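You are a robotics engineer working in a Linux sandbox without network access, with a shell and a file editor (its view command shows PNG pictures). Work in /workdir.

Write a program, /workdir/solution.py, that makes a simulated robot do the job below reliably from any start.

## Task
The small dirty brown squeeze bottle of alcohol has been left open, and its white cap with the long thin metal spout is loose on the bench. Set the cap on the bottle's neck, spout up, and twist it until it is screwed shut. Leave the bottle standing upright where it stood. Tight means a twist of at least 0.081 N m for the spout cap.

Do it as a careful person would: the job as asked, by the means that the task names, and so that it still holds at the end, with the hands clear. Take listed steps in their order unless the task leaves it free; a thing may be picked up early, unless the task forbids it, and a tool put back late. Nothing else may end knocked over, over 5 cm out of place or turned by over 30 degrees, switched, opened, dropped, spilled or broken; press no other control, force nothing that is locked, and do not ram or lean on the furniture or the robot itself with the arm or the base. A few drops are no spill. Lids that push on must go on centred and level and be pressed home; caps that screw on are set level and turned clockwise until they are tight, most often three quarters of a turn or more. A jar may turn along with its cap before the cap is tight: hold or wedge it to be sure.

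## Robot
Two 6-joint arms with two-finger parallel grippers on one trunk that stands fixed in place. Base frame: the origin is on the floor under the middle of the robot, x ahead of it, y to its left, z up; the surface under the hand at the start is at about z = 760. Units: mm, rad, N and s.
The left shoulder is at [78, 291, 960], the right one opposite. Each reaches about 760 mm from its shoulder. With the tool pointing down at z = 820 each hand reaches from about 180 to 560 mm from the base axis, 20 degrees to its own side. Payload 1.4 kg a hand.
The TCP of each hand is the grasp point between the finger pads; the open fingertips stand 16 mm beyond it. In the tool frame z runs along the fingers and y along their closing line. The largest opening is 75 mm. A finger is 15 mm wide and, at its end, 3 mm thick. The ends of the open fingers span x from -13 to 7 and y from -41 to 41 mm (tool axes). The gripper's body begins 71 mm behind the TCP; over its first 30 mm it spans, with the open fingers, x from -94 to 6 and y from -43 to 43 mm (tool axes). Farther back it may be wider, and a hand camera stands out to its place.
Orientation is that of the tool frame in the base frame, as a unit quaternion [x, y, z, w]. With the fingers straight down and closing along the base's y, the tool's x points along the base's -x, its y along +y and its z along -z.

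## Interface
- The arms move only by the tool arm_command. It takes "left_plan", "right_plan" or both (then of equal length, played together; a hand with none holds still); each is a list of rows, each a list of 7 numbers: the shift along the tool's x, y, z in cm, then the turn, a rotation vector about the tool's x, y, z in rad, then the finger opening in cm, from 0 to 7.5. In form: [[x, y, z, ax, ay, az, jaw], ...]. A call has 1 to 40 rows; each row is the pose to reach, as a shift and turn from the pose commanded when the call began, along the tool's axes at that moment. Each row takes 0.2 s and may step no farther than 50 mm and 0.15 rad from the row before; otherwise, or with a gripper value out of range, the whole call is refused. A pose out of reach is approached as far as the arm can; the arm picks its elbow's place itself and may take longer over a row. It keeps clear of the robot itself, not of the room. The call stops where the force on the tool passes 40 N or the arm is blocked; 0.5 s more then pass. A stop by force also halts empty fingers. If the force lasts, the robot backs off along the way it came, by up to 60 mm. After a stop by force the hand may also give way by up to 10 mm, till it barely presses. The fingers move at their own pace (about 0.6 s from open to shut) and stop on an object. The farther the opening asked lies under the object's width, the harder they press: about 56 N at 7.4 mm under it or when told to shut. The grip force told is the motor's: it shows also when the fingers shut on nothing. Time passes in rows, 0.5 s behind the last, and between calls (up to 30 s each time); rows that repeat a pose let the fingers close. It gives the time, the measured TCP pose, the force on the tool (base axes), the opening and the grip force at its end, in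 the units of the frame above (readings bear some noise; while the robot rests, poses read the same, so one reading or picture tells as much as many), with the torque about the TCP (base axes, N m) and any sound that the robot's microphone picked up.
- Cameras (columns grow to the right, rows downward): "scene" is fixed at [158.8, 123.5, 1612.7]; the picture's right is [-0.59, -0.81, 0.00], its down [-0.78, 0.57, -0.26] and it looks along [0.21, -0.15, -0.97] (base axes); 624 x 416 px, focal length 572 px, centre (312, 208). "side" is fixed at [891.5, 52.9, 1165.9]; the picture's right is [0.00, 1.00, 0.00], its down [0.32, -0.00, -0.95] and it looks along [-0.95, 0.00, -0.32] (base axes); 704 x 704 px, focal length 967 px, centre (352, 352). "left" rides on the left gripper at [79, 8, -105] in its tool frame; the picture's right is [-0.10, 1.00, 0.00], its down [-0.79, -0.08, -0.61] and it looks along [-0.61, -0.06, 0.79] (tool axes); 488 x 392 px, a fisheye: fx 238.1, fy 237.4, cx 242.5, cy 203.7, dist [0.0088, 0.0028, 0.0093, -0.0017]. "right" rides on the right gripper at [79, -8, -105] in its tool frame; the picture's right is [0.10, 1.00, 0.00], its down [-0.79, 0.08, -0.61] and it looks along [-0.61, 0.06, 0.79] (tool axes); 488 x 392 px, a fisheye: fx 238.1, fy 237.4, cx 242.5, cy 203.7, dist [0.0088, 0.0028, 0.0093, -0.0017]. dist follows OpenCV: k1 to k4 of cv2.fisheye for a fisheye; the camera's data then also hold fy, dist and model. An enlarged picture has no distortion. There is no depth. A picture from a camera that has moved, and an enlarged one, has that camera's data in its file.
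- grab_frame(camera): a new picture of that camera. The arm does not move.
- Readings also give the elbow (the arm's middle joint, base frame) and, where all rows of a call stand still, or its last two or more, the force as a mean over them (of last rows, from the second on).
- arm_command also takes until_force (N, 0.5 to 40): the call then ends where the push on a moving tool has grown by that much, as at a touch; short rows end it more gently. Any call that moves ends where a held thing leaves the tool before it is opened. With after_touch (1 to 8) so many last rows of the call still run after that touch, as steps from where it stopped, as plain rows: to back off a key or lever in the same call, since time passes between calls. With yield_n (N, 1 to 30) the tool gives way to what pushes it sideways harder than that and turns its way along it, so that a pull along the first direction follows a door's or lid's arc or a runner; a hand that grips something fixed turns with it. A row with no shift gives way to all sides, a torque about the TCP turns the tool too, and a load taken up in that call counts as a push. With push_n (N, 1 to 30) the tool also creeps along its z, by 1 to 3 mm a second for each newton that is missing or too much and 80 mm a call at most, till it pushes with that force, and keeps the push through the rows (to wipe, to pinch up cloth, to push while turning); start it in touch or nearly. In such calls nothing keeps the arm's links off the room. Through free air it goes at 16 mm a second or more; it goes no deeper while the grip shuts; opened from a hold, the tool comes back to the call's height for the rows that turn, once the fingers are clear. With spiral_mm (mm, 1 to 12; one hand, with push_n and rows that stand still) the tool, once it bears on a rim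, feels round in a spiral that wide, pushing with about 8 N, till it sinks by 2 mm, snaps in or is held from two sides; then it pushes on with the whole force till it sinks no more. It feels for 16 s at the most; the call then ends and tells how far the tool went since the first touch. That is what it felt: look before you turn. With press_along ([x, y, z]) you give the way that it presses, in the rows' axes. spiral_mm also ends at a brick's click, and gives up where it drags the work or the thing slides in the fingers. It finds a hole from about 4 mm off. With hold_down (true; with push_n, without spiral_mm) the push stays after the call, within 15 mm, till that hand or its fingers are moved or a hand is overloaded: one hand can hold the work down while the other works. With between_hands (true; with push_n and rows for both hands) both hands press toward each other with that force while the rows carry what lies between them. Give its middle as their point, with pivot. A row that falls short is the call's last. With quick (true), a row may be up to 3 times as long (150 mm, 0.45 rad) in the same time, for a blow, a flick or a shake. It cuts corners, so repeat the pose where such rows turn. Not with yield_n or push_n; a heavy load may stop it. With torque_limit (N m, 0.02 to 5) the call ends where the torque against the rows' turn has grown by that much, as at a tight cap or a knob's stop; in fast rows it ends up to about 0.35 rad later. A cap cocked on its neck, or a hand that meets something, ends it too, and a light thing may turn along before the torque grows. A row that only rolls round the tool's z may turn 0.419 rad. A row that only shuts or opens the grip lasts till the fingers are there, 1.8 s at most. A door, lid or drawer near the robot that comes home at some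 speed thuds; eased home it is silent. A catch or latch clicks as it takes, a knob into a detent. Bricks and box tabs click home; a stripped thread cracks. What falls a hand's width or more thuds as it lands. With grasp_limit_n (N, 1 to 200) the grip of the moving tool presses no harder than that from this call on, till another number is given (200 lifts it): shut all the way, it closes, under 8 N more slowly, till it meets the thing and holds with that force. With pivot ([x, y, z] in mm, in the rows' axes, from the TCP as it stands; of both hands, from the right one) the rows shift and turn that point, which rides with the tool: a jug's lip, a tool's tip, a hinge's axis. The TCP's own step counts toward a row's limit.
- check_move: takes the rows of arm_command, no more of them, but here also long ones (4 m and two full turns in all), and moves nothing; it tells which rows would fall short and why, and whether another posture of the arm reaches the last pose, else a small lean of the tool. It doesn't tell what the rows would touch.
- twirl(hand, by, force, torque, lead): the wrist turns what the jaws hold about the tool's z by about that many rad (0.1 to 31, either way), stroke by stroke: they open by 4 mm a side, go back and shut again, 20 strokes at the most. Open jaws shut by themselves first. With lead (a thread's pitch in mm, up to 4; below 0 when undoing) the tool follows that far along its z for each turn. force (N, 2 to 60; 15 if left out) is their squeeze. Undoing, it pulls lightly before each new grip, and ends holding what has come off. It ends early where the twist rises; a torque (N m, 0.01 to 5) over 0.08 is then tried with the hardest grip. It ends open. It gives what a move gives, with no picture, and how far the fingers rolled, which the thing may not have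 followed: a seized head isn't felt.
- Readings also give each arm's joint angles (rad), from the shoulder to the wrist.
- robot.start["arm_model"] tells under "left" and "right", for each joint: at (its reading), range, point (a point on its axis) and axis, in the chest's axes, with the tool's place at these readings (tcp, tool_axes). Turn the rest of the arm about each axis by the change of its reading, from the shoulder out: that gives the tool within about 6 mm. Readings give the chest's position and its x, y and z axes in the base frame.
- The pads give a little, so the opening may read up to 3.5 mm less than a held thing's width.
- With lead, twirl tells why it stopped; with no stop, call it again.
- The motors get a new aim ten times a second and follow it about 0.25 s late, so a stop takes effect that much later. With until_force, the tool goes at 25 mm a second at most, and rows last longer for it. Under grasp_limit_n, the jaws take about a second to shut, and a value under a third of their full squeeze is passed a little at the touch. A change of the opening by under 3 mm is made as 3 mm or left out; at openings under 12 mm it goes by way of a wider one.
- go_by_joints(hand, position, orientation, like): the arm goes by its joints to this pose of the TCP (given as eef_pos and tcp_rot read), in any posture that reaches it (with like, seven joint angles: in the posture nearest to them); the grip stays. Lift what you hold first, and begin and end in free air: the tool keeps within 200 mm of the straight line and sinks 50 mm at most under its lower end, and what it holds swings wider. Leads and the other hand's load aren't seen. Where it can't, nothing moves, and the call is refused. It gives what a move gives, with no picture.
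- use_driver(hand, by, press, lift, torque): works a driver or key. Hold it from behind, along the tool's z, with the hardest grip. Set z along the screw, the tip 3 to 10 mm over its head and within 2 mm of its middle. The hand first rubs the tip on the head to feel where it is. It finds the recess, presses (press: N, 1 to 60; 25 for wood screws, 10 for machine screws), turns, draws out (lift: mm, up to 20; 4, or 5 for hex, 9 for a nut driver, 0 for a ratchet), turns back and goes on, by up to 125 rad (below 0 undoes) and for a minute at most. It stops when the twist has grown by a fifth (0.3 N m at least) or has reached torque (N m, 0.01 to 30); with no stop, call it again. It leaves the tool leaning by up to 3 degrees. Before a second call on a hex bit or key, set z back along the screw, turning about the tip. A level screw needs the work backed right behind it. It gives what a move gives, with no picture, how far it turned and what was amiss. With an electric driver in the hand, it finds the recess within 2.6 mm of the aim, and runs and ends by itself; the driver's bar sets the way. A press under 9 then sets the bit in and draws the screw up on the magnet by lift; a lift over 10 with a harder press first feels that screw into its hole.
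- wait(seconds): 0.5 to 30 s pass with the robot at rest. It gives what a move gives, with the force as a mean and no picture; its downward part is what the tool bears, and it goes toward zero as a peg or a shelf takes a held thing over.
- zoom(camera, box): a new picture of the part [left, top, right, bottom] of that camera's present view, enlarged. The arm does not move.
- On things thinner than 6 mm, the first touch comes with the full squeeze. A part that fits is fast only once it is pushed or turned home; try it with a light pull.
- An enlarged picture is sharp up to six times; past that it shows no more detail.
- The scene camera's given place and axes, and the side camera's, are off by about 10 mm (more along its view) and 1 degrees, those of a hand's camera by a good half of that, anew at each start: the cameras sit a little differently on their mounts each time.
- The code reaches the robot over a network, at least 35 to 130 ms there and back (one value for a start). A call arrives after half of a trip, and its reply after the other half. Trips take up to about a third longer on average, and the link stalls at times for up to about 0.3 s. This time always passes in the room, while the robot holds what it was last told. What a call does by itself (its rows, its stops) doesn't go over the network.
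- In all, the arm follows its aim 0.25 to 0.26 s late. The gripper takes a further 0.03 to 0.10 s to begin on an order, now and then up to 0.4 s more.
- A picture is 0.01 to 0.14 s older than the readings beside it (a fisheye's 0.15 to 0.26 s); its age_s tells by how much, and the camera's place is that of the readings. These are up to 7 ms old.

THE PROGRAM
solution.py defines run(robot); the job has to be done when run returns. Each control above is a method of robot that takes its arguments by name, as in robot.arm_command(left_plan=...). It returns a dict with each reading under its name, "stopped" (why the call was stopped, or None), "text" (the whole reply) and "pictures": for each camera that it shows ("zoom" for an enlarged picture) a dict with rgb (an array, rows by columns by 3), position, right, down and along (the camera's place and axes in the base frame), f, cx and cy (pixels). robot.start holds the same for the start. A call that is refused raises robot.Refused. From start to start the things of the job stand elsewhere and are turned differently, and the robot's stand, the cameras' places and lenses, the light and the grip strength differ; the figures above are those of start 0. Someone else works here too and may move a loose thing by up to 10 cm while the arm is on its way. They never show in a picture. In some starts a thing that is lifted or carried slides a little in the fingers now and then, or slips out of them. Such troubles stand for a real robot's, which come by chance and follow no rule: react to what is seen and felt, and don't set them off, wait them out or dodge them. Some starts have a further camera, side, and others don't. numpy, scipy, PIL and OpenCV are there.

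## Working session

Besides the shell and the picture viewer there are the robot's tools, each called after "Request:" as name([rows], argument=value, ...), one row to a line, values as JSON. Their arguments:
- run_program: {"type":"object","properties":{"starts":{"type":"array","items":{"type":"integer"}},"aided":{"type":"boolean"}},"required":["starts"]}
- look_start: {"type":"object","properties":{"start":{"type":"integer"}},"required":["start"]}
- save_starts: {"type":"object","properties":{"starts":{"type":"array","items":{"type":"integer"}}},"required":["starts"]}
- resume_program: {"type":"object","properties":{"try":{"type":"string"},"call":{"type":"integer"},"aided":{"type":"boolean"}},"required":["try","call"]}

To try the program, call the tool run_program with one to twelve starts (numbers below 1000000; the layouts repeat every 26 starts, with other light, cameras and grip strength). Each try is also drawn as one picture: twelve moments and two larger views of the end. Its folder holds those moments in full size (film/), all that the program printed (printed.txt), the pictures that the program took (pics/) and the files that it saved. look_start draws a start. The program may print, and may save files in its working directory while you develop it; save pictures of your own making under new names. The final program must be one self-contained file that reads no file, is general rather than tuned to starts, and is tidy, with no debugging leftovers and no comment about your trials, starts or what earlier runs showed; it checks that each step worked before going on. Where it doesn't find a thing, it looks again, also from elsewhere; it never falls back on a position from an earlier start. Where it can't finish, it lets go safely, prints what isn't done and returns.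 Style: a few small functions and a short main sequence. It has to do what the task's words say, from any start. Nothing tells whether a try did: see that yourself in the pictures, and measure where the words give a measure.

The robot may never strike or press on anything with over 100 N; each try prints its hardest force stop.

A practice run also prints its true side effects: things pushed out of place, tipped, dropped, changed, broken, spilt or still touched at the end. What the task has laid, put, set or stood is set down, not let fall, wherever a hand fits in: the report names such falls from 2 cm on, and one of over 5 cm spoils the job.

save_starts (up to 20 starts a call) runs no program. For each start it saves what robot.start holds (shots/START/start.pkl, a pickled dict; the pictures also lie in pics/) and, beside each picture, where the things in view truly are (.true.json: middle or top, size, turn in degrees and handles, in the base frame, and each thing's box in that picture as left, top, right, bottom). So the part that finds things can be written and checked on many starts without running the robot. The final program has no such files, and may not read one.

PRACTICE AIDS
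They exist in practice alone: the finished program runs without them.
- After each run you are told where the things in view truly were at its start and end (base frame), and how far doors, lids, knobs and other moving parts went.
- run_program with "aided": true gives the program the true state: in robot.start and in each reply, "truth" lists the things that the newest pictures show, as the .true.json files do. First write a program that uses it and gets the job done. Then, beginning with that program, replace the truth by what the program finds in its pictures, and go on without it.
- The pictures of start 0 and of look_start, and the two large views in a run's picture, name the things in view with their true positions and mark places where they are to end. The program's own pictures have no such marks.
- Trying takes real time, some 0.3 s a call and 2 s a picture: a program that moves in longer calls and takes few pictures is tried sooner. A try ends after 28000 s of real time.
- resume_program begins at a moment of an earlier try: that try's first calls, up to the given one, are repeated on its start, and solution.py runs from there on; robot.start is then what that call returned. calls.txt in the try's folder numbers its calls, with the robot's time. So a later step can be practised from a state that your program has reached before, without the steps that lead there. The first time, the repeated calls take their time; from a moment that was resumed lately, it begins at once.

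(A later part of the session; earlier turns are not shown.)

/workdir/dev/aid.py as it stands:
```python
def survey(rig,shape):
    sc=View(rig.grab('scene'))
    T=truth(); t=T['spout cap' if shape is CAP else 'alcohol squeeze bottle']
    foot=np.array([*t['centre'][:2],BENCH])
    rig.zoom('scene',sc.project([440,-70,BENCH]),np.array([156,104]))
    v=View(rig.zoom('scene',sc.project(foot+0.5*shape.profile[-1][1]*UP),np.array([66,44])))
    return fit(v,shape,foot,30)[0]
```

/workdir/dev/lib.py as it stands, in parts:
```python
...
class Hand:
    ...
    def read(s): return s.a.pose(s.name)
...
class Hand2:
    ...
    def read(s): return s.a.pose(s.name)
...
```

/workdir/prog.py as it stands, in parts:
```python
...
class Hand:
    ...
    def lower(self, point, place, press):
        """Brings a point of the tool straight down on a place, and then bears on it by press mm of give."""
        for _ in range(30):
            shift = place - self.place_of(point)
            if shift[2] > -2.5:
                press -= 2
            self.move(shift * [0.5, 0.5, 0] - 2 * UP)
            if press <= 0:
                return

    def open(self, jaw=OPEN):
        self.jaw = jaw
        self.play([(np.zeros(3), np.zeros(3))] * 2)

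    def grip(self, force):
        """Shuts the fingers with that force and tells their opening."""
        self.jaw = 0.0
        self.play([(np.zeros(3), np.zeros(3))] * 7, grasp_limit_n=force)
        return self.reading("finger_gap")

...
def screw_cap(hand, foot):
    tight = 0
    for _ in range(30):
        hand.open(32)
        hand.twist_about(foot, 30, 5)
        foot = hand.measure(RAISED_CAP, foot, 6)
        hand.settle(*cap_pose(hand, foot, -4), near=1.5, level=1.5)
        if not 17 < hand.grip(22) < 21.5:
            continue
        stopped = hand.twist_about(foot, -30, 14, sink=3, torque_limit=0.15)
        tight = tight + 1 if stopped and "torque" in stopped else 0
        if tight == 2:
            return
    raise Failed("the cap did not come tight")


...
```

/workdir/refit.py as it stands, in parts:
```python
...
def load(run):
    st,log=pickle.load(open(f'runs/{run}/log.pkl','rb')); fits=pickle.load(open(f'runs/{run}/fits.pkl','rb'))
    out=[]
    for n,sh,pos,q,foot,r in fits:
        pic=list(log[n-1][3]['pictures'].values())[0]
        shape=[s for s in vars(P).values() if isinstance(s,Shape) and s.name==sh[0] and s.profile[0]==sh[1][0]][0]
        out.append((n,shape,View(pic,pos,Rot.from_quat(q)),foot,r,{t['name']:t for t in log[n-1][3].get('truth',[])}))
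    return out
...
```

Request:
run_program(starts=[2,3,4], aided=true)

```text
start 2: the program ran to its end; ended at 252 s after 192 calls; force stops 0; side effects: none; picture: runs/019_start2/film.png
truly, at the start (base frame, mm): alcohol squeeze bottle middle [451.0, -61.0, 802.0], turned 147.0 degrees; spout cap middle [360.0, -40.0, 782.0], turned 90.0 degrees; bottle side middle [439.0, -53.0, 797.0], slid to -0.0 (shut 0.0, open 5.0); three-wing screwdriver middle [547.0, 72.0, 822.0], turned 90.0 degrees; flat screwdriver middle [547.0, 48.0, 822.0], turned 90.0 degrees; star screwdriver middle [547.0, 24.0, 822.0], turned 90.0 degrees; screwdriver rack middle [545.0, 35.0, 794.0], turned 90.0 degrees; customer phone middle [582.0, -158.0, 764.0], turned 88.0 degrees; bottle cap middle [610.0, 165.0, 872.0], turned 30.0 degrees; customer phone middle [585.0, -245.0, 764.0], turned 92.0 degrees; replacement battery middle [585.0, -70.0, 762.0], turned 93.0 degrees; alcohol refill bottle middle [610.0, 165.0, 817.0], turned 30.0 degrees; bit case lid middle [582.0, -365.0, 780.0], turned to -0.0 degrees (shut 0.0, open 110.0); bit case middle [580.0, -365.0, 769.0], turned 90.0 degrees; bottle cap middle [640.0, 245.0, 892.0], turned 30.0 degrees; parts tray middle [640.0, 55.0, 767.0], turned 90.0 degrees
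truly, at the end (base frame, mm): alcohol squeeze bottle middle [456.0, -63.0, 802.0], turned 156.0 degrees; spout cap middle [456.0, -63.0, 867.0], turned -172.0 degrees; bottle side middle [443.0, -57.0, 797.0], slid to -0.0 (shut 0.0, open 5.0); soldering iron middle [555.0, 333.0, 798.0], turned 90.0 degrees; iron rest middle [555.0, 360.0, 781.0], turned 90.0 degrees; bit case lid middle [582.0, -365.0, 780.0], turned to -0.0 degrees (shut 0.0, open 110.0); bit case middle [580.0, -365.0, 769.0], turned 90.0 degrees; customer phone middle [585.0, -245.0, 764.0], turned 92.0 degrees; solder reel middle [560.0, -470.0, 774.0], turned 110.0 degrees; bottle cap middle [640.0, 245.0, 892.0], turned 30.0 degrees; bottle cap middle [610.0, 165.0, 872.0], turned 30.0 degrees; customer phone middle [582.0, -158.0, 764.0], turned 88.0 degrees; three-wing screwdriver middle [547.0, 72.0, 822.0], turned 90.0 degrees; soldering iron cord middle [554.0, 542.0, 764.0]
truly, parts that move: bottle side slides from 0 (shut) to 5 (open) mm: -0 at the start, -0 to 1 on the way, -0 at the end; bit case lid turns from 0 (shut) to 110 (open) degrees: -0 at the start, -0 to -0 on the way, -0 at the end

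start 3: the program ran to its end; ended at 481 s after 325 calls; force stops 0; side effects: alcohol bottle is still touched; bottle wall is still touched; alcohol bottle/cap is still touched; picture: runs/019_start3/film.png
truly, at the start (base frame, mm): alcohol squeeze bottle middle [464.0, -64.0, 802.0], turned -161.0 degrees; bottle side middle [451.0, -69.0, 797.0], slid to -0.0 (shut 0.0, open 5.0); spout cap middle [410.0, -40.0, 782.0], turned 90.0 degrees; three-wing screwdriver middle [597.0, 72.0, 822.0], turned 90.0 degrees; flat screwdriver middle [597.0, 48.0, 822.0], turned 90.0 degrees; star screwdriver middle [597.0, 24.0, 822.0], turned 90.0 degrees; screwdriver rack middle [595.0, 35.0, 794.0], turned 90.0 degrees; bottle cap middle [660.0, 165.0, 872.0], turned 30.0 degrees; customer phone middle [632.0, -158.0, 764.0], turned 88.0 degrees; customer phone middle [635.0, -245.0, 764.0], turned 92.0 degrees; replacement battery middle [635.0, -70.0, 762.0], turned 93.0 degrees; alcohol refill bottle middle [660.0, 165.0, 817.0], turned 30.0 degrees
truly, at the end (base frame, mm): alcohol squeeze bottle middle [410.0, 41.0, 809.0], turned -175.0 degrees; spout cap middle [409.0, 41.0, 874.0], turned 155.0 degrees; screwdriver rack middle [595.0, 35.0, 794.0], turned 90.0 degrees; flat screwdriver middle [597.0, 48.0, 822.0], turned 90.0 degrees; star screwdriver middle [597.0, 24.0, 822.0], turned 90.0 degrees; three-wing screwdriver middle [597.0, 72.0, 822.0], turned 90.0 degrees; replacement battery middle [635.0, -70.0, 762.0], turned 93.0 degrees; bottle cap middle [660.0, 165.0, 872.0], turned 30.0 degrees; alcohol refill bottle middle [660.0, 165.0, 817.0], turned 30.0 degrees; parts tray middle [690.0, 55.0, 767.0], turned 90.0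 degrees; customer phone middle [632.0, -158.0, 764.0], turned 88.0 degrees; opening pick middle [716.0, -37.0, 761.0], turned -160.0 degrees; opening pick middle [721.0, -71.0, 761.0], turned 130.0 degrees; bottle cap middle [690.0, 245.0, 892.0], turned 30.0 degrees; distilled water bottle middle [690.0, 245.0, 827.0], turned 30.0 degrees; nylon spudger middle [758.0, -9.0, 762.0], turned 93.0 degrees
truly, parts that move: bottle side slides from 0 (shut) to 5 (open) mm: -0 at the start, -0 to 3.2 on the way, 3 at the end; bit case lid turns from 0 (shut) to 110 (open) degrees: -0 at the start, -0 to -0 on the way, -0 at the end
EXC Failed('the cap did not come tight')

start 4: the program ran to its end; ended at 250 s after 193 calls; force stops 0; side effects: none; picture: runs/019_start4/film.png
truly, at the start (base frame, mm): alcohol squeeze bottle middle [519.0, -34.0, 802.0], turned 1.0 degrees; spout cap middle [410.0, 10.0, 782.0], turned 90.0 degrees; bottle side middle [533.0, -34.0, 797.0], slid to -0.0 (shut 0.0, open 5.0); three-wing screwdriver middle [597.0, 122.0, 822.0], turned 90.0 degrees; flat screwdriver middle [597.0, 98.0, 822.0], turned 90.0 degrees; star screwdriver middle [597.0, 74.0, 822.0], turned 90.0 degrees; screwdriver rack middle [595.0, 85.0, 794.0], turned 90.0 degrees; bottle cap middle [660.0, 215.0, 872.0], turned 30.0 degrees; customer phone middle [632.0, -108.0, 764.0], turned 88.0 degrees; alcohol refill bottle middle [660.0, 215.0, 817.0], turned 30.0 degrees; customer phone middle [635.0, -195.0, 764.0], turned 92.0 degrees; replacement battery middle [635.0, -20.0, 762.0], turned 93.0 degrees; bit case lid middle [631.0, -315.0, 780.0], turned to -0.0 degrees (shut 0.0, open 110.0)
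truly, at the end (base frame, mm): alcohol squeeze bottle middle [521.0, -35.0, 802.0], turned -4.0 degrees; soldering iron middle [605.0, 383.0, 798.0], turned 90.0 degrees; spout cap middle [521.0, -35.0, 867.0], turned 165.0 degrees; solder reel middle [610.0, -420.0, 774.0], turned 110.0 degrees; bit case lid middle [631.0, -315.0, 780.0], turned to -0.0 degrees (shut 0.0, open 110.0); iron rest middle [605.0, 410.0, 781.0], turned 90.0 degrees; bit case middle [630.0, -315.0, 769.0], turned 90.0 degrees; three-wing screwdriver middle [597.0, 122.0, 822.0], turned 90.0 degrees
truly, parts that move: bottle side slides from 0 (shut) to 5 (open) mm: -0 at the start, -0 to 3.5 on the way, -0 at the end; bit case lid turns from 0 (shut) to 110 (open) degrees: -0 at the start, -0 to -0 on the way, -0 at the end
```

```bash
cd /workdir && cut -c1-190 runs/019_start2/trace.txt
```

```text
[7] mount left n=4 [  86.2   11.7 -109.4]
[12] mount right n=4 [  88.9   -4.6 -114.5]
[16] fit cap [354.4 -60.  760. ] d=[ -5.6 -20.    0. ] s=0.66 | cap 360,-40,760 y90 t0 bot 451,-61,760 y147 t0 s-0.0
[18] look l True dp [ -7.5 -13.5  -1.5] dq [ 0.6 -1.1 -4.9]
[19] fit cap [353.  -58.8 761.3] d=[-1.4  1.2  1.3] s=0.64 | cap 360,-40,760 y90 t0 bot 451,-61,760 y147 t0 s-0.0
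[21] look l True dp [ -8.2 -16.5  -1.9] dq [ 0.7 -1.2 -5.1]
[22] fit cap [354. -60. 762.] d=[ 0.9 -1.2  0.7] s=0.63 | cap 360,-40,760 y90 t0 bot 451,-61,760 y147 t0 s-0.0
[25] settle l True n=3 e=[0.2 0.7 0.4]
[26] look l True dp [ -7.3 -16.7  -2. ] dq [ 0.7 -1.4 -4.9]
[27] fit cap [354.5 -59.6 761.1] d=[ 0.5  0.4 -0.9] s=0.59 | cap 360,-40,760 y90 t0 bot 451,-61,760 y147 t0 s-0.0
[28] settle l True n=1 e=[-0.8  0.6 -0.2]
[30] grip l 3.0 33.1 | cap 362,-41,760 y89 t0 bot 451,-61,760 y147 t0 s-0.0
[35] fit bottle [446.1 -81.9 760. ] d=[ -4.9 -20.9   0. ] s=0.48 | cap 390,154,791 y115 t1 bot 451,-61,760 y147 t0 s-0.0
[37] look r True dp [ -2.3 -26.7   4.8] dq [ 0.8  0.8 -0.8]
[38] fit bottle [446.5 -83.6 764.7] d=[ 0.4 -1.7  4.7] s=0.58 | cap 390,154,791 y115 t1 bot 451,-61,760 y147 t0 s-0.0
[40] look r True dp [ -2.1 -26.7   3.7] dq [ 0.8  0.9 -0.6]
[41] fit bottle [446.4 -83.2 764.3] d=[-0.2  0.4 -0.4] s=0.61 | cap 390,154,791 y115 t1 bot 451,-61,760 y147 t0 s-0.0
[47] settle r True n=6 e=[-0.7 -0.3  0.2]
[48] look r True dp [ -3.2 -26.4   2.3] dq [ 0.7  1.1 -0.5]
[49] fit bottle [445.8 -83.3 763.2] d=[-0.5 -0.  -1.1] s=0.55 | cap 390,155,791 y115 t1 bot 451,-61,760 y147 t0 s-0.0
[49] settle r True n=0 e=[-0.2 -0.7  0.5]
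[51] grip r 33.9 14.1 | cap 391,155,791 y114 t1 bot 451,-61,760 y146 t0 s0.7
[54] look r True dp [ -0.7 -27.3   1.5] dq [ 0.2  1.  -0.8]
[56] settle r True n=2 e=[-1.8 -0.1 -0.1]
[71] lower r n=15 e=[ 0.6  1.8 -0.3] F=[-1.2  0.7  3.6] | cap 391,155,792 y113 t1 bot 414,34,760 y159 t2 s0.7
[72] look r True dp [ -1.6 -25.2   2. ] dq [ 0.3  1.  -0.4]
[73] fit bottle [409.5  11.5 763.2] d=[-0.2 -2.6 -0.2] s=0.48 | cap 391,155,792 y113 t1 bot 414,34,760 y159 t2 s0.7
[76] look l True dp [ -6.7 -16.7  -0.5] dq [ 0.4 -1.  -4.6]
[77] fit cap [425.4  10.5 885.5] d=[ 2.2 -1.2  0.4] s=0.54 | cap 430,30,884 y98 t1 bot 414,34,760 y159 t2 s0.7
[79] settle l True n=2 e=[-0.4 -0.1  1.5]
[80] look l True dp [ -7.  -16.4  -1.3] dq [ 0.5 -0.9 -4.8]
[93] lower l n=13 e=[-0.5 -0.2 -1.6] F=[4.6 0.  3.7] | cap 414,31,847 y101 t2 bot 414,33,760 y160 t2 s0.9
[94] twist -30 tip [-3.5  0.3 97.4] Fz 1.3 Tz 0.06 | cap 413,32,847 y73 t1 bot 414,33,760 y159 t1 s0.9
[97] fit cap [410.4  14.5 848.7] d=[4.2 2.9 2.2] s=0.66 | cap 413,32,847 y73 t1 bot 414,33,760 y159 t1 s0.8
[99] settle l True n=2 e=[1.3 0.1 0.1]
[100] grip l 19.4 20.9 | cap 413,32,847 y73 t1 bot 414,33,760 y159 t1 s0.8
[101] twist -30 tip [-2.   0.3 -5.8] Fz 0.8 Tz 0.07 | cap 414,33,847 y44 t2 bot 416,34,760 y159 t2 s0.8
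[104] fit cap [411.4  15.4 849. ] d=[1.  0.9 0.2] s=0.76 | cap 414,33,847 y44 t2 bot 416,34,760 y159 t2 s0.8
[108] settle l True n=4 e=[-1.3  0.4 -1.1]
[109] grip l 18.2 20.5 | cap 414,32,847 y44 t2 bot 416,34,760 y159 t2 s0.8
[110] twist -30 tip [-2.8  0.1 -4.4] Fz 0.1 Tz 0.07 | cap 414,33,847 y15 t1 bot 416,34,760 y159 t1 s0.8
[113] fit cap [411.6  15.5 848.7] d=[ 0.2  0.1 -0.2] s=0.76 | cap 414,33,847 y15 t1 bot 416,34,760 y159 t1 s0.8
[115] settle l True n=2 e=[ 0.3 -0.1  0.3]
[116] grip l 18.7 20.4 | cap 414,33,847 y15 t1 bot 416,34,760 y159 t1 s0.8
[117] twist -30 tip [-2.4  0.4 -5.6] Fz -0.3 Tz 0.10 | cap 415,34,847 y-16 t1 bot 416,35,761 y158 t2 s0.8
[120] fit cap [411.8  16.5 847.9] d=[ 0.2  1.  -0.9] s=0.76 | cap 415,33,846 y-16 t2 bot 416,34,760 y158 t2 s0.8
[120] settle l True n=0 e=[-0.4  0.1  1. ]
[121] grip l 19.4 20.7 | cap 415,34,846 y-16 t1 bot 416,34,760 y158 t2 s0.8
[122] twist -30 tip [-2.  -0.3 -7. ] Fz -0.1 Tz 0.10 | cap 415,34,846 y-46 t1 bot 417,35,760 y158 t2 s0.8
[125] fit cap [411.9  16.1 848.5] d=[ 0.1 -0.4  0.6] s=0.76 | cap 415,34,846 y-45 t2 bot 416,34,760 y158 t2 s0.8
[128] settle l True n=3 e=[ 0.8 -0.6  0.6]
[129] grip l 18.2 19.7 | cap 414,34,846 y-45 t2 bot 416,34,760 y158 t2 s0.8
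[130] twist -30 tip [-2.1  0.9 -4. ] Fz 0.2 Tz 0.07 | cap 415,34,846 y-75 t2 bot 417,35,760 y158 t2 s0.8
[133] fit cap [412.4  16.9 847. ] d=[ 0.5  0.8 -1.5] s=0.74 | cap 414,34,846 y-75 t2 bot 417,35,760 y158 t2 s0.8
[133] settle l True n=0 e=[-1.   0.1 -1.2]
[134] grip l 17.9 19.9 | cap 415,34,846 y-75 t2 bot 417,35,760 y158 t2 s0.8
[135] twist -30 tip [-3.1  0.5 -5.1] Fz 0.7 Tz 0.08 | cap 414,35,845 y-104 t2 bot 416,35,760 y158 t2 s0.8
[138] fit cap [411.8  17.  846.6] d=[-0.6  0.1 -0.4] s=0.74 | cap 414,35,845 y-104 t2 bot 416,35,760 y158 t2 s0.8
[140] settle l True n=2 e=[-0.2 -0.1  0.6]
[141] grip l 18.2 20.1 | cap 415,34,845 y-107 t1 bot 416,35,760 y158 t2 s0.8
[142] twist -30 tip [-2.6  0.3 -5.3] Fz 0.4 Tz 0.11 | cap 415,35,845 y-137 t1 bot 416,35,760 y158 t1 s0.8
[145] fit cap [411.1  16.8 845.9] d=[-0.7 -0.2 -0.7] s=0.75 | cap 414,34,845 y-136 t1 bot 416,35,760 y158 t1 s0.8
[145] settle l True n=0 e=[-0.5  0.7  0.5]
[146] grip l 19.0 20.0 | cap 414,34,845 y-136 t1 bot 416,35,760 y158 t1 s0.8
[147] twist -30 tip [-2.2 -0.  -6.7] Fz 0.0 Tz 0.24 | cap 414,35,845 y-165 t1 bot 416,35,760 y158 t1 s0.8
[150] fit cap [411.2  17.3 846.8] d=[0.1 0.5 0.9] s=0.77 | cap 414,35,845 y-164 t2 bot 416,35,760 y158 t2 s0.8
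[152] settle l True n=2 e=[0.4 0.3 0.8]
[153] grip l 18.6 20.3 | cap 414,35,845 y-164 t1 bot 416,35,760 y158 t1 s0.8
[154]    ! ['stopped in row 14 (left hand): the torque grew by the amount asked; the commanded pose is now the me'] | cap 414,36,845 y-171 t2 bot 416,35,760 y157 t2 s0.9
[154] twist -30 tip [-0.3  2.  -5.6] Fz 0.6 Tz 0.00 | cap 414,36,845 y-171 t2 bot 416,35,760 y157 t2 s0.9
[157] fit cap [411.2  18.4 847.2] d=[0.  1.1 0.4] s=0.74 | cap 414,36,844 y-171 t2 bot 416,35,760 y157 t2 s0.9
[161] settle l True n=4 e=[ 0.7 -0.8 -1.1]
[162] grip l 18.4 21.1 | cap 414,36,844 y-171 t2 bot 416,35,760 y157 t2 s0.9
[163]    ! ['stopped in row 3 (left hand): the torque grew by the amount asked; the commanded pose is now the mea'] | cap 414,36,844 y-171 t2 bot 416,35,760 y157 t2 s0.9
[163] twist -30 tip [-0.7 -0.4 -2.6] Fz 0.5 Tz -0.05 | cap 414,36,844 y-171 t2 bot 416,35,760 y157 t2 s0.9
[169] look r True dp [ -3.7 -24.8   2.3] dq [ 0.7  1.  -0.4]
[170] settle r True n=1 e=[ 0.3 -1.5 -2.4]
[189] lower r n=19 e=[ 0.8  2.5 -1.7] F=[-1.8  0.4  4.5] | cap 450,-59,844 y176 t2 bot 452,-61,760 y144 t2 s0.8
[192] end | cap 456,-63,844 y-172 t0 bot 456,-63,760 y156 t0 s-0.0 real 275
```

View /workdir/runs/019_start2/film.png

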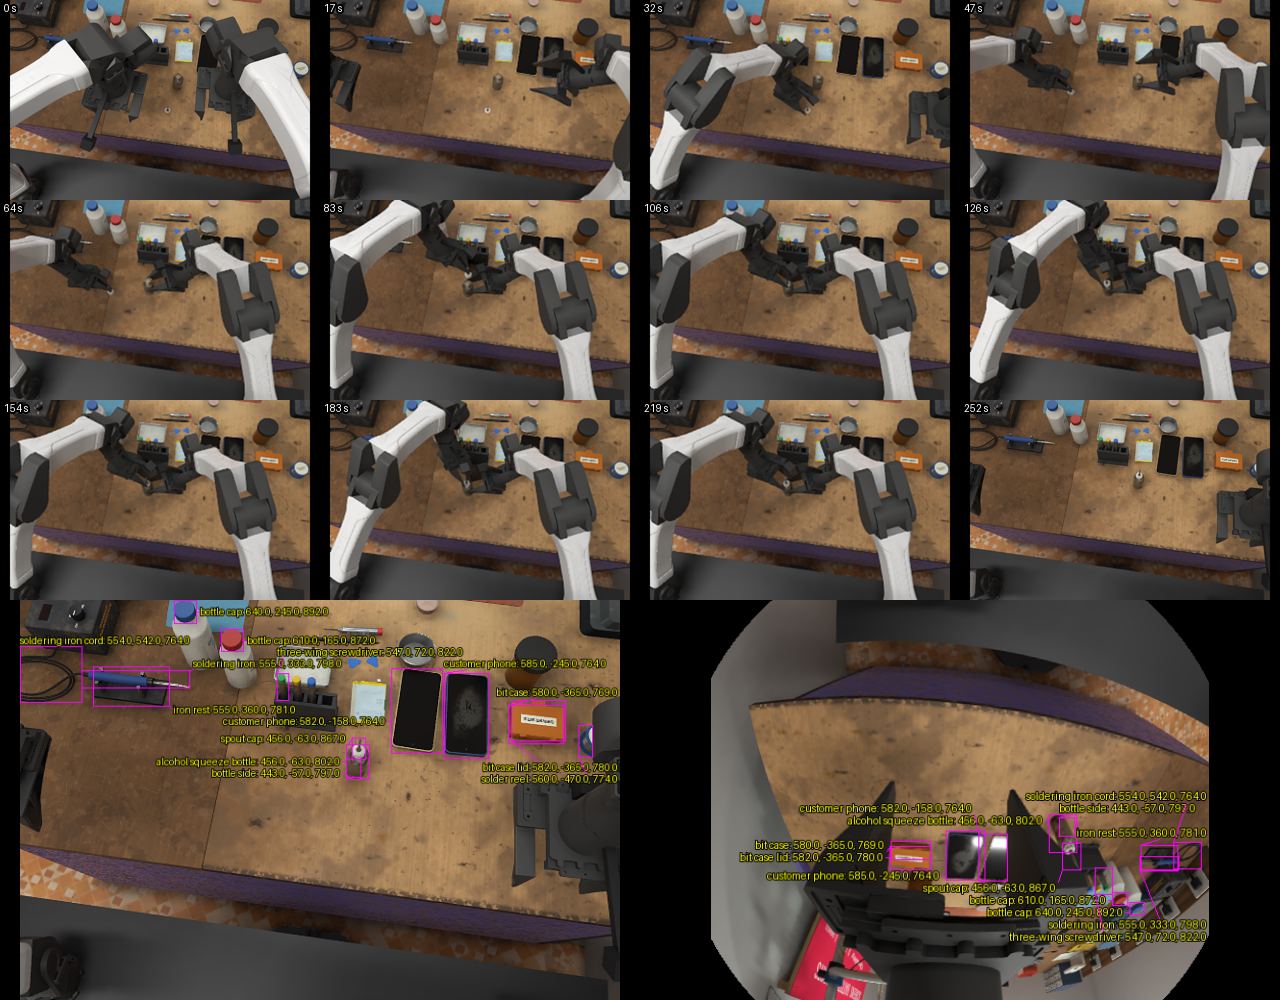

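```bash
cd /workdir && cut -c1-170 runs/019_start3/trace.txt | sed -n '14,75p'; echo; grep -E "twist|lower|grip r|end" runs/019_start4/trace.txt | cut -c1-170
```

```text
[44] look r True dp [-11.5 -20.4   0.1] dq [-1.8 -9.   2.9]
[45] fit bottle [464.  -88.7 763.6] d=[-1.6 -3.6  3.6] s=0.46 | cap 404,149,788 y112 t3 bot 464,-64,760 y-161 t0 s-0.0
[47] look r True dp [-12.4 -19.9  -0.1] dq [-1.2 -8.9  2.5]
[48] fit bottle [464.5 -87.8 762.5] d=[ 0.5  0.9 -1.1] s=0.50 | cap 404,149,788 y112 t3 bot 464,-64,760 y-161 t0 s-0.0
[52] settle r True n=4 e=[-0.  -0.1  0.4]
[53] look r True dp [-13.1 -17.5   0.8] dq [-1.  -8.9  2.5]
[54] fit bottle [465.7 -86.6 761.7] d=[ 1.2  1.2 -0.9] s=0.52 | cap 404,149,788 y112 t2 bot 464,-64,760 y-161 t0 s-0.0
[55] settle r True n=1 e=[ 0.8  0.4 -0.4]
[57]    ! ['heard: click'] | cap 404,149,788 y112 t2 bot 463,-64,760 y-159 t0 s3.2
[57] grip r 31.4 10.7 | cap 404,149,788 y112 t2 bot 463,-64,760 y-159 t0 s3.2
[60] look r True dp [-12.1 -18.7  -2.1] dq [ 0.5 -9.   2. ]
[62] settle r True n=2 e=[ 0.7 -0.5 -1.9]
[77] lower r n=15 e=[ 2.   3.5 -0.9] F=[2.  0.9 2.6] | cap 404,150,789 y112 t2 bot 407,36,760 y-145 t1 s3.2
[78] look r True dp [-13.8 -17.   -2.1] dq [ 0.8 -8.9  2.5]
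[79] fit bottle [408.4  10.9 761.6] d=[-1.7 -4.4  0.8] s=0.44 | cap 404,150,789 y112 t2 bot 407,36,760 y-145 t1 s3.2
[82] look l True dp [  4.9 -12.3  -6. ] dq [1.1 3.6 2.2]
[83] fit cap [402.3   9.2 889.2] d=[ 1.2 -1.3  0.4] s=0.55 | cap 403,31,892 y97 t1 bot 407,36,760 y-145 t1 s3.2
[88] settle l True n=5 e=[-0.  -0.6  1.2]
[89] look l True dp [  5.8 -15.4  -5. ] dq [1.4 3.3 2. ]
[101] lower l n=12 e=[ 0.   0.3 -3.9] F=[ 0.1 -1.3  4.8] | cap 407,33,847 y96 t1 bot 407,35,760 y-145 t1 s3.1
[102] twist -30 tip [-1.1 -0.1 94.7] Fz 0.8 Tz 0.13 | cap 408,34,847 y67 t1 bot 407,35,760 y-145 t1 s3.1
[105] fit cap [408.9  11.7 845. ] d=[2.5 1.3 4.4] s=0.69 | cap 406,34,847 y67 t0 bot 407,35,760 y-145 t0 s3.2
[106] settle l True n=1 e=[ 0.4 -0.9  0.2]
[107] grip l 18.5 20.8 | cap 407,34,847 y67 t0 bot 407,35,760 y-145 t0 s3.1
[108] twist -30 tip [-1.2  1.3 -6.7] Fz -0.4 Tz 0.06 | cap 407,35,848 y38 t1 bot 407,35,761 y-145 t1 s3.1
[111] fit cap [408.3  12.8 845. ] d=[-0.6  1.1  0. ] s=0.74 | cap 407,34,847 y38 t0 bot 407,35,760 y-145 t0 s3.2
[113] settle l True n=2 e=[0.1 0.8 0. ]
[114] grip l 18.9 21.1 | cap 407,34,847 y38 t0 bot 407,35,760 y-145 t0 s3.2
[115] twist -30 tip [-0.6  0.8 -5.2] Fz -2.9 Tz 0.09 | cap 407,35,849 y9 t1 bot 407,36,762 y-146 t1 s3.1
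[118] fit cap [408.6  11.8 845.6] d=[ 0.3 -1.   0.7] s=0.73 | cap 406,34,846 y9 t0 bot 407,34,760 y-146 t0 s3.2
[119] settle l True n=1 e=[ 0.3 -0.8  1.2]
[120] grip l 18.5 20.1 | cap 406,34,846 y9 t0 bot 407,34,760 y-146 t0 s3.2
[121] twist -30 tip [-0.9  1.9 -7.5] Fz 0.2 Tz 0.04 | cap 406,35,848 y-21 t0 bot 407,35,761 y-146 t0 s3.1
[124] fit cap [406.9  12.5 843.9] d=[-1.7  0.7 -1.7] s=0.73 | cap 406,35,846 y-21 t1 bot 407,34,760 y-146 t1 s3.2
[124] settle l True n=0 e=[-0.2  0.1  1.4]
[125] grip l 20.0 21.1 | cap 406,35,846 y-20 t1 bot 406,34,760 y-146 t1 s3.2
[126] twist -30 tip [-0.5  0.9 -8.4] Fz -0.7 Tz 0.05 | cap 406,35,847 y-50 t1 bot 407,35,761 y-146 t1 s3.1
[129] fit cap [408.   11.8 844.5] d=[ 1.1 -0.7  0.7] s=0.74 | cap 406,35,846 y-50 t1 bot 406,34,760 y-146 t1 s3.2
[131] settle l True n=2 e=[0.3 0.6 1.1]
[132] grip l 18.1 21.4 | cap 406,35,846 y-43 t0 bot 406,34,760 y-146 t1 s3.1
[133] twist -30 tip [-1.8  1.5 -7. ] Fz 0.2 Tz 0.08 | cap 406,35,847 y-72 t1 bot 406,35,761 y-146 t1 s3.1
[136] fit cap [407.9  12.2 844.5] d=[-0.1  0.4  0. ] s=0.71 | cap 406,35,846 y-72 t1 bot 406,34,760 y-146 t1 s3.2
[139] settle l True n=3 e=[ 0.8 -0.8  1. ]
[140] grip l 18.1 19.9 | cap 406,34,846 y-72 t0 bot 407,34,760 y-146 t1 s3.1
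[141] twist -30 tip [-1.1  1.5 -5.9] Fz -2.9 Tz 0.09 | cap 406,35,848 y-102 t1 bot 407,35,762 y-147 t1 s3.0
[144] fit cap [407.6  11.9 844.5] d=[-0.3 -0.3  0. ] s=0.72 | cap 406,35,845 y-102 t1 bot 407,34,760 y-147 t1 s3.2
[144] settle l True n=0 e=[-1.3 -0.3  0. ]
[145] grip l 18.5 20.2 | cap 406,34,845 y-102 t0 bot 407,34,760 y-147 t1 s3.1
[146] twist -30 tip [-0.2  1.6 -7.1] Fz -0.4 Tz 0.06 | cap 406,35,846 y-131 t0 bot 407,35,761 y-147 t1 s3.1
[149] fit cap [407.5  12.3 844.1] d=[-0.1  0.3 -0.4] s=0.73 | cap 406,34,845 y-131 t1 bot 407,34,760 y-147 t1 s3.2
[150] settle l True n=1 e=[-0.8 -0.3  1.5]
[151] grip l 18.5 19.8 | cap 406,34,845 y-133 t0 bot 406,34,760 y-147 t0 s3.2
[152] twist -30 tip [-0.2  0.5 -7.8] Fz -0.4 Tz 0.11 | cap 407,34,845 y-162 t0 bot 407,34,761 y-147 t0 s3.0
[155] fit cap [408.4  11.1 842.8] d=[ 0.8 -1.1 -1.3] s=0.74 | cap 406,34,845 y-162 t0 bot 407,34,760 y-147 t0 s3.2
[163] settle l True n=8 e=[ 0.9 -0.3  0.2]
[164] grip l 18.5 20.4 | cap 406,34,845 y-162 t0 bot 407,34,760 y-147 t0 s3.1
[165] twist -30 tip [-1.8  1.  -7.9] Fz 0.5 Tz 0.20 | cap 406,34,844 y-176 t1 bot 406,34,760 y-148 t1 s3.0
[168] fit cap [406.5  11.3 842.4] d=[-1.9  0.1 -0.4] s=0.73 | cap 405,34,844 y-175 t0 bot 406,33,760 y-148 t0 s3.1
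[170] settle l True n=2 e=[ 1.4 -0.1  1.1]
[171] grip l 18.9 21.3 | cap 405,34,844 y-175 t0 bot 405,34,760 y-148 t0 s3.1
[172] twist -30 tip [-1.6  4.3 -6.9] Fz -3.8 Tz 0.27 | cap 406,39,847 y156 t1 bot 405,39,762 y-174 t1 s3.1
[175] fit cap [406.5  15.7 843.7] d=[0.  4.4 1.3] s=0.73 | cap 405,38,844 y157 t0 bot 405,38,760 y-174 t0 s3.0

[55] grip r 31.1 9.6 | cap 392,145,799 y105 t1 bot 521,-34,760 y1 t0 s3.4
[76] lower r n=15 e=[0.7 2.7 0.5] F=[-1.   1.   4.9] | cap 392,146,799 y105 t1 bot 400,21,760 y11 t1 s3.3
[97] lower l n=12 e=[ 0.  -0.  -0.4] F=[ 1.8 -0.1  5.5] | cap 400,19,848 y90 t0 bot 400,20,760 y11 t1 s3.3
[98] twist -30 tip [-2.1  0.9 98.1] Fz 3.5 Tz 0.05 | cap 400,20,847 y61 t0 bot 400,20,760 y10 t0 s3.4
[105] twist -30 tip [-1.7  0.5 -2.8] Fz 0.4 Tz 0.08 | cap 401,21,847 y32 t1 bot 402,21,760 y10 t1 s3.4
[115] twist -30 tip [-2.4  0.7 -3.2] Fz -0.7 Tz 0.08 | cap 402,20,847 y3 t0 bot 402,20,760 y10 t1 s3.4
[123] twist -30 tip [-2.3  0.4 -3.7] Fz 0.6 Tz 0.07 | cap 402,20,846 y-26 t1 bot 403,21,760 y10 t1 s3.4
[128] twist -30 tip [-3.7 -0.1 -4.9] Fz 0.5 Tz 0.04 | cap 401,21,846 y-55 t1 bot 403,21,760 y10 t1 s3.4
[135] twist -30 tip [-3.1  1.6 -3.3] Fz -0.5 Tz 0.09 | cap 401,22,846 y-84 t2 bot 403,21,760 y10 t2 s3.4
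[142] twist -30 tip [-2.5  1.2 -2.8] Fz 0.0 Tz 0.06 | cap 400,22,845 y-112 t3 bot 403,21,760 y9 t2 s3.4
[147] twist -30 tip [-3.6 -0.5 -5.2] Fz 0.0 Tz 0.09 | cap 401,22,845 y-141 t2 bot 403,21,760 y10 t2 s3.4
[155] twist -30 tip [-2.5  1.  -1.2] Fz -0.8 Tz 0.15 | cap 402,22,845 y-170 t2 bot 403,21,760 y9 t2 s3.5
[161] twist -30 tip [-2.  -0.2 -6.1] Fz 0.1 Tz -0.03 | cap 402,23,845 y174 t2 bot 403,21,760 y5 t2 s3.4
[168] twist -30 tip [-1.   0.  -2.9] Fz 0.3 Tz 0.05 | cap 402,23,845 y173 t2 bot 403,21,760 y5 t3 s3.4
[190] lower r n=14 e=[ 2.1  2.4 -0.4] F=[3.5 0.3 2.1] | cap 522,-33,844 y163 t3 bot 524,-35,760 y-6 t3 s3.3
[193] end | cap 521,-35,844 y165 t0 bot 521,-35,760 y-4 t0 real 271
```

```bash
cd /workdir && grep -n "click" runs/019_start*/trace.txt | cut -c1-200; python3 - <<'E'
import json
for s in (0,3,4):
    T=json.load(open(f'shots/{s}/pics/000_scene.true.json'))
    T=T if isinstance(T,list) else T.get('things',T)
    for t in T:
        if t['name'] in('bottle side','alcohol squeeze bottle','spout cap'): print(s,t)
E
cut -c1-170 runs/019_start3/trace.txt | sed -n '76,200p' | grep twist
```

```text
runs/019_start3/trace.txt:22:[57]    ! ['heard: click'] | cap 404,149,788 y112 t2 bot 463,-64,760 y-159 t0 s3.2
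runs/019_start4/trace.txt:22:[55]    ! ['heard: click'] | cap 392,145,799 y105 t1 bot 521,-34,760 y1 t0 s3.4
0 {'name': 'alcohol squeeze bottle', 'centre': [403.0, 17.0, 802.0], 'size': [35.0, 35.0, 84.0], 'yaw': 84.0, 'tilt': 0, 'foot_top_z': [760.0, 844.0], 'box': [267, 159, 293, 195]}
0 {'name': 'bottle side', 'centre': [405.0, 31.0, 797.0], 'handles': [[405.0, 35.0, 797.0]], 'moves': 'slides', 'axis': [-0.11, -0.99, 0.0], 'now': -0.0, 'shut_open': [0.0, 5.0], 'box': [268, 177, 277, 192]}
0 {'name': 'spout cap', 'centre': [360.0, 60.0, 782.0], 'size': [20.0, 19.0, 45.0], 'yaw': 90.0, 'tilt': 0, 'foot_top_z': [760.0, 805.0], 'box': [267, 214, 280, 228]}
3 {'name': 'alcohol squeeze bottle', 'centre': [464.0, -64.0, 802.0], 'size': [35.0, 35.0, 84.0], 'yaw': -161.0, 'tilt': 0, 'foot_top_z': [760.0, 844.0], 'box': [376, 290, 407, 321]}
3 {'name': 'bottle side', 'centre': [451.0, -69.0, 797.0], 'handles': [[447.0, -70.0, 797.0]], 'moves': 'slides', 'axis': [0.94, 0.33, 0.0], 'now': -0.0, 'shut_open': [0.0, 5.0], 'box': [377, 297, 384, 316]}
3 {'name': 'spout cap', 'centre': [410.0, -40.0, 782.0], 'size': [20.0, 19.0, 45.0], 'yaw': 90.0, 'tilt': 0, 'foot_top_z': [760.0, 805.0], 'box': [351, 275, 364, 288]}
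4 {'name': 'alcohol squeeze bottle', 'centre': [519.0, -34.0, 802.0], 'size': [35.0, 35.0, 84.0], 'yaw': 1.0, 'tilt': 0, 'foot_top_z': [760.0, 844.0], 'box': [221, 179, 248, 217]}
4 {'name': 'spout cap', 'centre': [410.0, 10.0, 782.0], 'size': [20.0, 19.0, 45.0], 'yaw': 90.0, 'tilt': 0, 'foot_top_z': [760.0, 805.0], 'box': [261, 259, 273, 275]}
4 {'name': 'bottle side', 'centre': [533.0, -34.0, 797.0], 'handles': [[537.0, -34.0, 797.0]], 'moves': 'slides', 'axis': [-1.0, -0.02, 0.0], 'now': -0.0, 'shut_open': [0.0, 5.0]}
[179] twist -30 tip [ 0.3  3.2 -5.4] Fz -3.1 Tz 0.23 | cap 404,40,846 y155 t2 bot 405,39,761 y-175 t2 s3.0
[185] twist -30 tip [ 0.1  2.1 -7. ] Fz 0.0 Tz 0.20 | cap 405,41,845 y154 t2 bot 405,38,760 y-175 t2 s3.0
[192] twist -30 tip [ 0.4  3.  -6.1] Fz 0.4 Tz 0.05 | cap 404,42,845 y155 t3 bot 405,39,760 y-176 t3 s2.9
[203] twist -30 tip [ 1.8  1.  -5.4] Fz 0.3 Tz 0.23 | cap 405,41,844 y154 t3 bot 406,38,760 y-176 t3 s3.0
[215] twist -30 tip [ 2.3  1.9 -5.7] Fz -1.3 Tz 0.22 | cap 405,41,847 y154 t2 bot 406,39,763 y-176 t2 s3.0
[223] twist -30 tip [ 1.3  2.7 -2.8] Fz -2.8 Tz 0.18 | cap 405,42,849 y154 t2 bot 407,41,765 y-176 t2 s2.9
[228] twist -30 tip [ 1.   2.5 -5. ] Fz 1.6 Tz 0.04 | cap 406,42,849 y154 t2 bot 407,40,764 y-176 t2 s2.9
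[239] twist -30 tip [ 2.   1.3 -4.9] Fz -0.2 Tz 0.20 | cap 407,42,849 y153 t2 bot 408,40,764 y-176 t2 s3.0
[246] twist -30 tip [ 1.   1.8 -4.6] Fz -2.4 Tz 0.22 | cap 407,43,852 y153 t1 bot 408,42,767 y-177 t1 s3.0
[254] twist -30 tip [ 1.4  1.7 -2.5] Fz -2.8 Tz 0.21 | cap 407,43,853 y153 t1 bot 408,42,768 y-177 t1 s2.9
[259] twist -30 tip [ 0.7  1.9 -4. ] Fz -0.8 Tz 0.20 | cap 407,43,852 y153 t2 bot 409,42,767 y-177 t2 s2.9
[267] twist -30 tip [ 1.4  2.1 -3.1] Fz -2.5 Tz 0.20 | cap 408,44,853 y153 t2 bot 409,42,769 y-177 t2 s2.9
[272] twist -30 tip [ 1.9  2.1 -3.7] Fz -1.1 Tz 0.16 | cap 408,44,853 y153 t2 bot 409,42,768 y-177 t2 s2.9
[280] twist -30 tip [ 0.3  2.3 -3. ] Fz -1.6 Tz 0.18 | cap 408,44,854 y153 t2 bot 409,42,770 y-177 t2 s2.9
[285] twist -30 tip [ 0.2  2.3 -4.3] Fz -2.1 Tz 0.19 | cap 408,45,853 y153 t2 bot 409,42,768 y-177 t2 s2.9
[295] twist -30 tip [2.8 2.3 1.7] Fz 0.4 Tz 0.06 | cap 408,41,850 y156 t1 bot 409,40,765 y-175 t1 s3.0
[303] twist -30 tip [ 0.3  0.5 -6.9] Fz -0.7 Tz 0.19 | cap 409,41,850 y155 t1 bot 409,40,765 y-175 t1 s3.1
[310] twist -30 tip [ 1.4  2.5 -3.8] Fz -2.0 Tz 0.16 | cap 409,42,852 y154 t1 bot 410,41,768 y-176 t1 s3.1
[317] twist -30 tip [ 0.8  1.8 -3.2] Fz -2.7 Tz 0.16 | cap 409,43,854 y154 t2 bot 410,42,769 y-176 t2 s3.0
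[325] twist -30 tip [5.5 1.9 5.6] Fz 1.1 Tz -0.07 | cap 409,41,851 y155 t1 bot 410,40,767 y-175 t1 s3.0
```

```bash
cd /workdir && python3 - <<'E'
s=open('prog.py').read()
s=s.replace("hand.grip(22)","hand.grip(28)").replace("torque_limit=0.15","torque_limit=0.10").replace("for _ in range(30):\n        hand.open(32)","for _ in range(16):\n        hand.open(32)")
open('prog.py','w').write(s)
E
cat prog.py dev/wrap.py dev/aid.py > solution.py
cat > ev.py <<'E'
import pickle,sys,glob,numpy as np
for d in sorted(sum([glob.glob(f'runs/{a}*') for a in sys.argv[1:]],[])):
    try: st,log=pickle.load(open(d+'/log.pkl','rb'))
    except Exception as e: print(d,'nolog'); continue
    tr=open(d+'/trace.txt').read().split('\n')
    print(d,len(log),[l for l in tr if 'Failed' in l or 'Error' in l][-1:], tr[-2][:90])
    for l in tr:
        if '   !' in l and 'torque grew' not in l and 'click' not in l: print('     ',l[:220])
E
```

```text
(no output)
```

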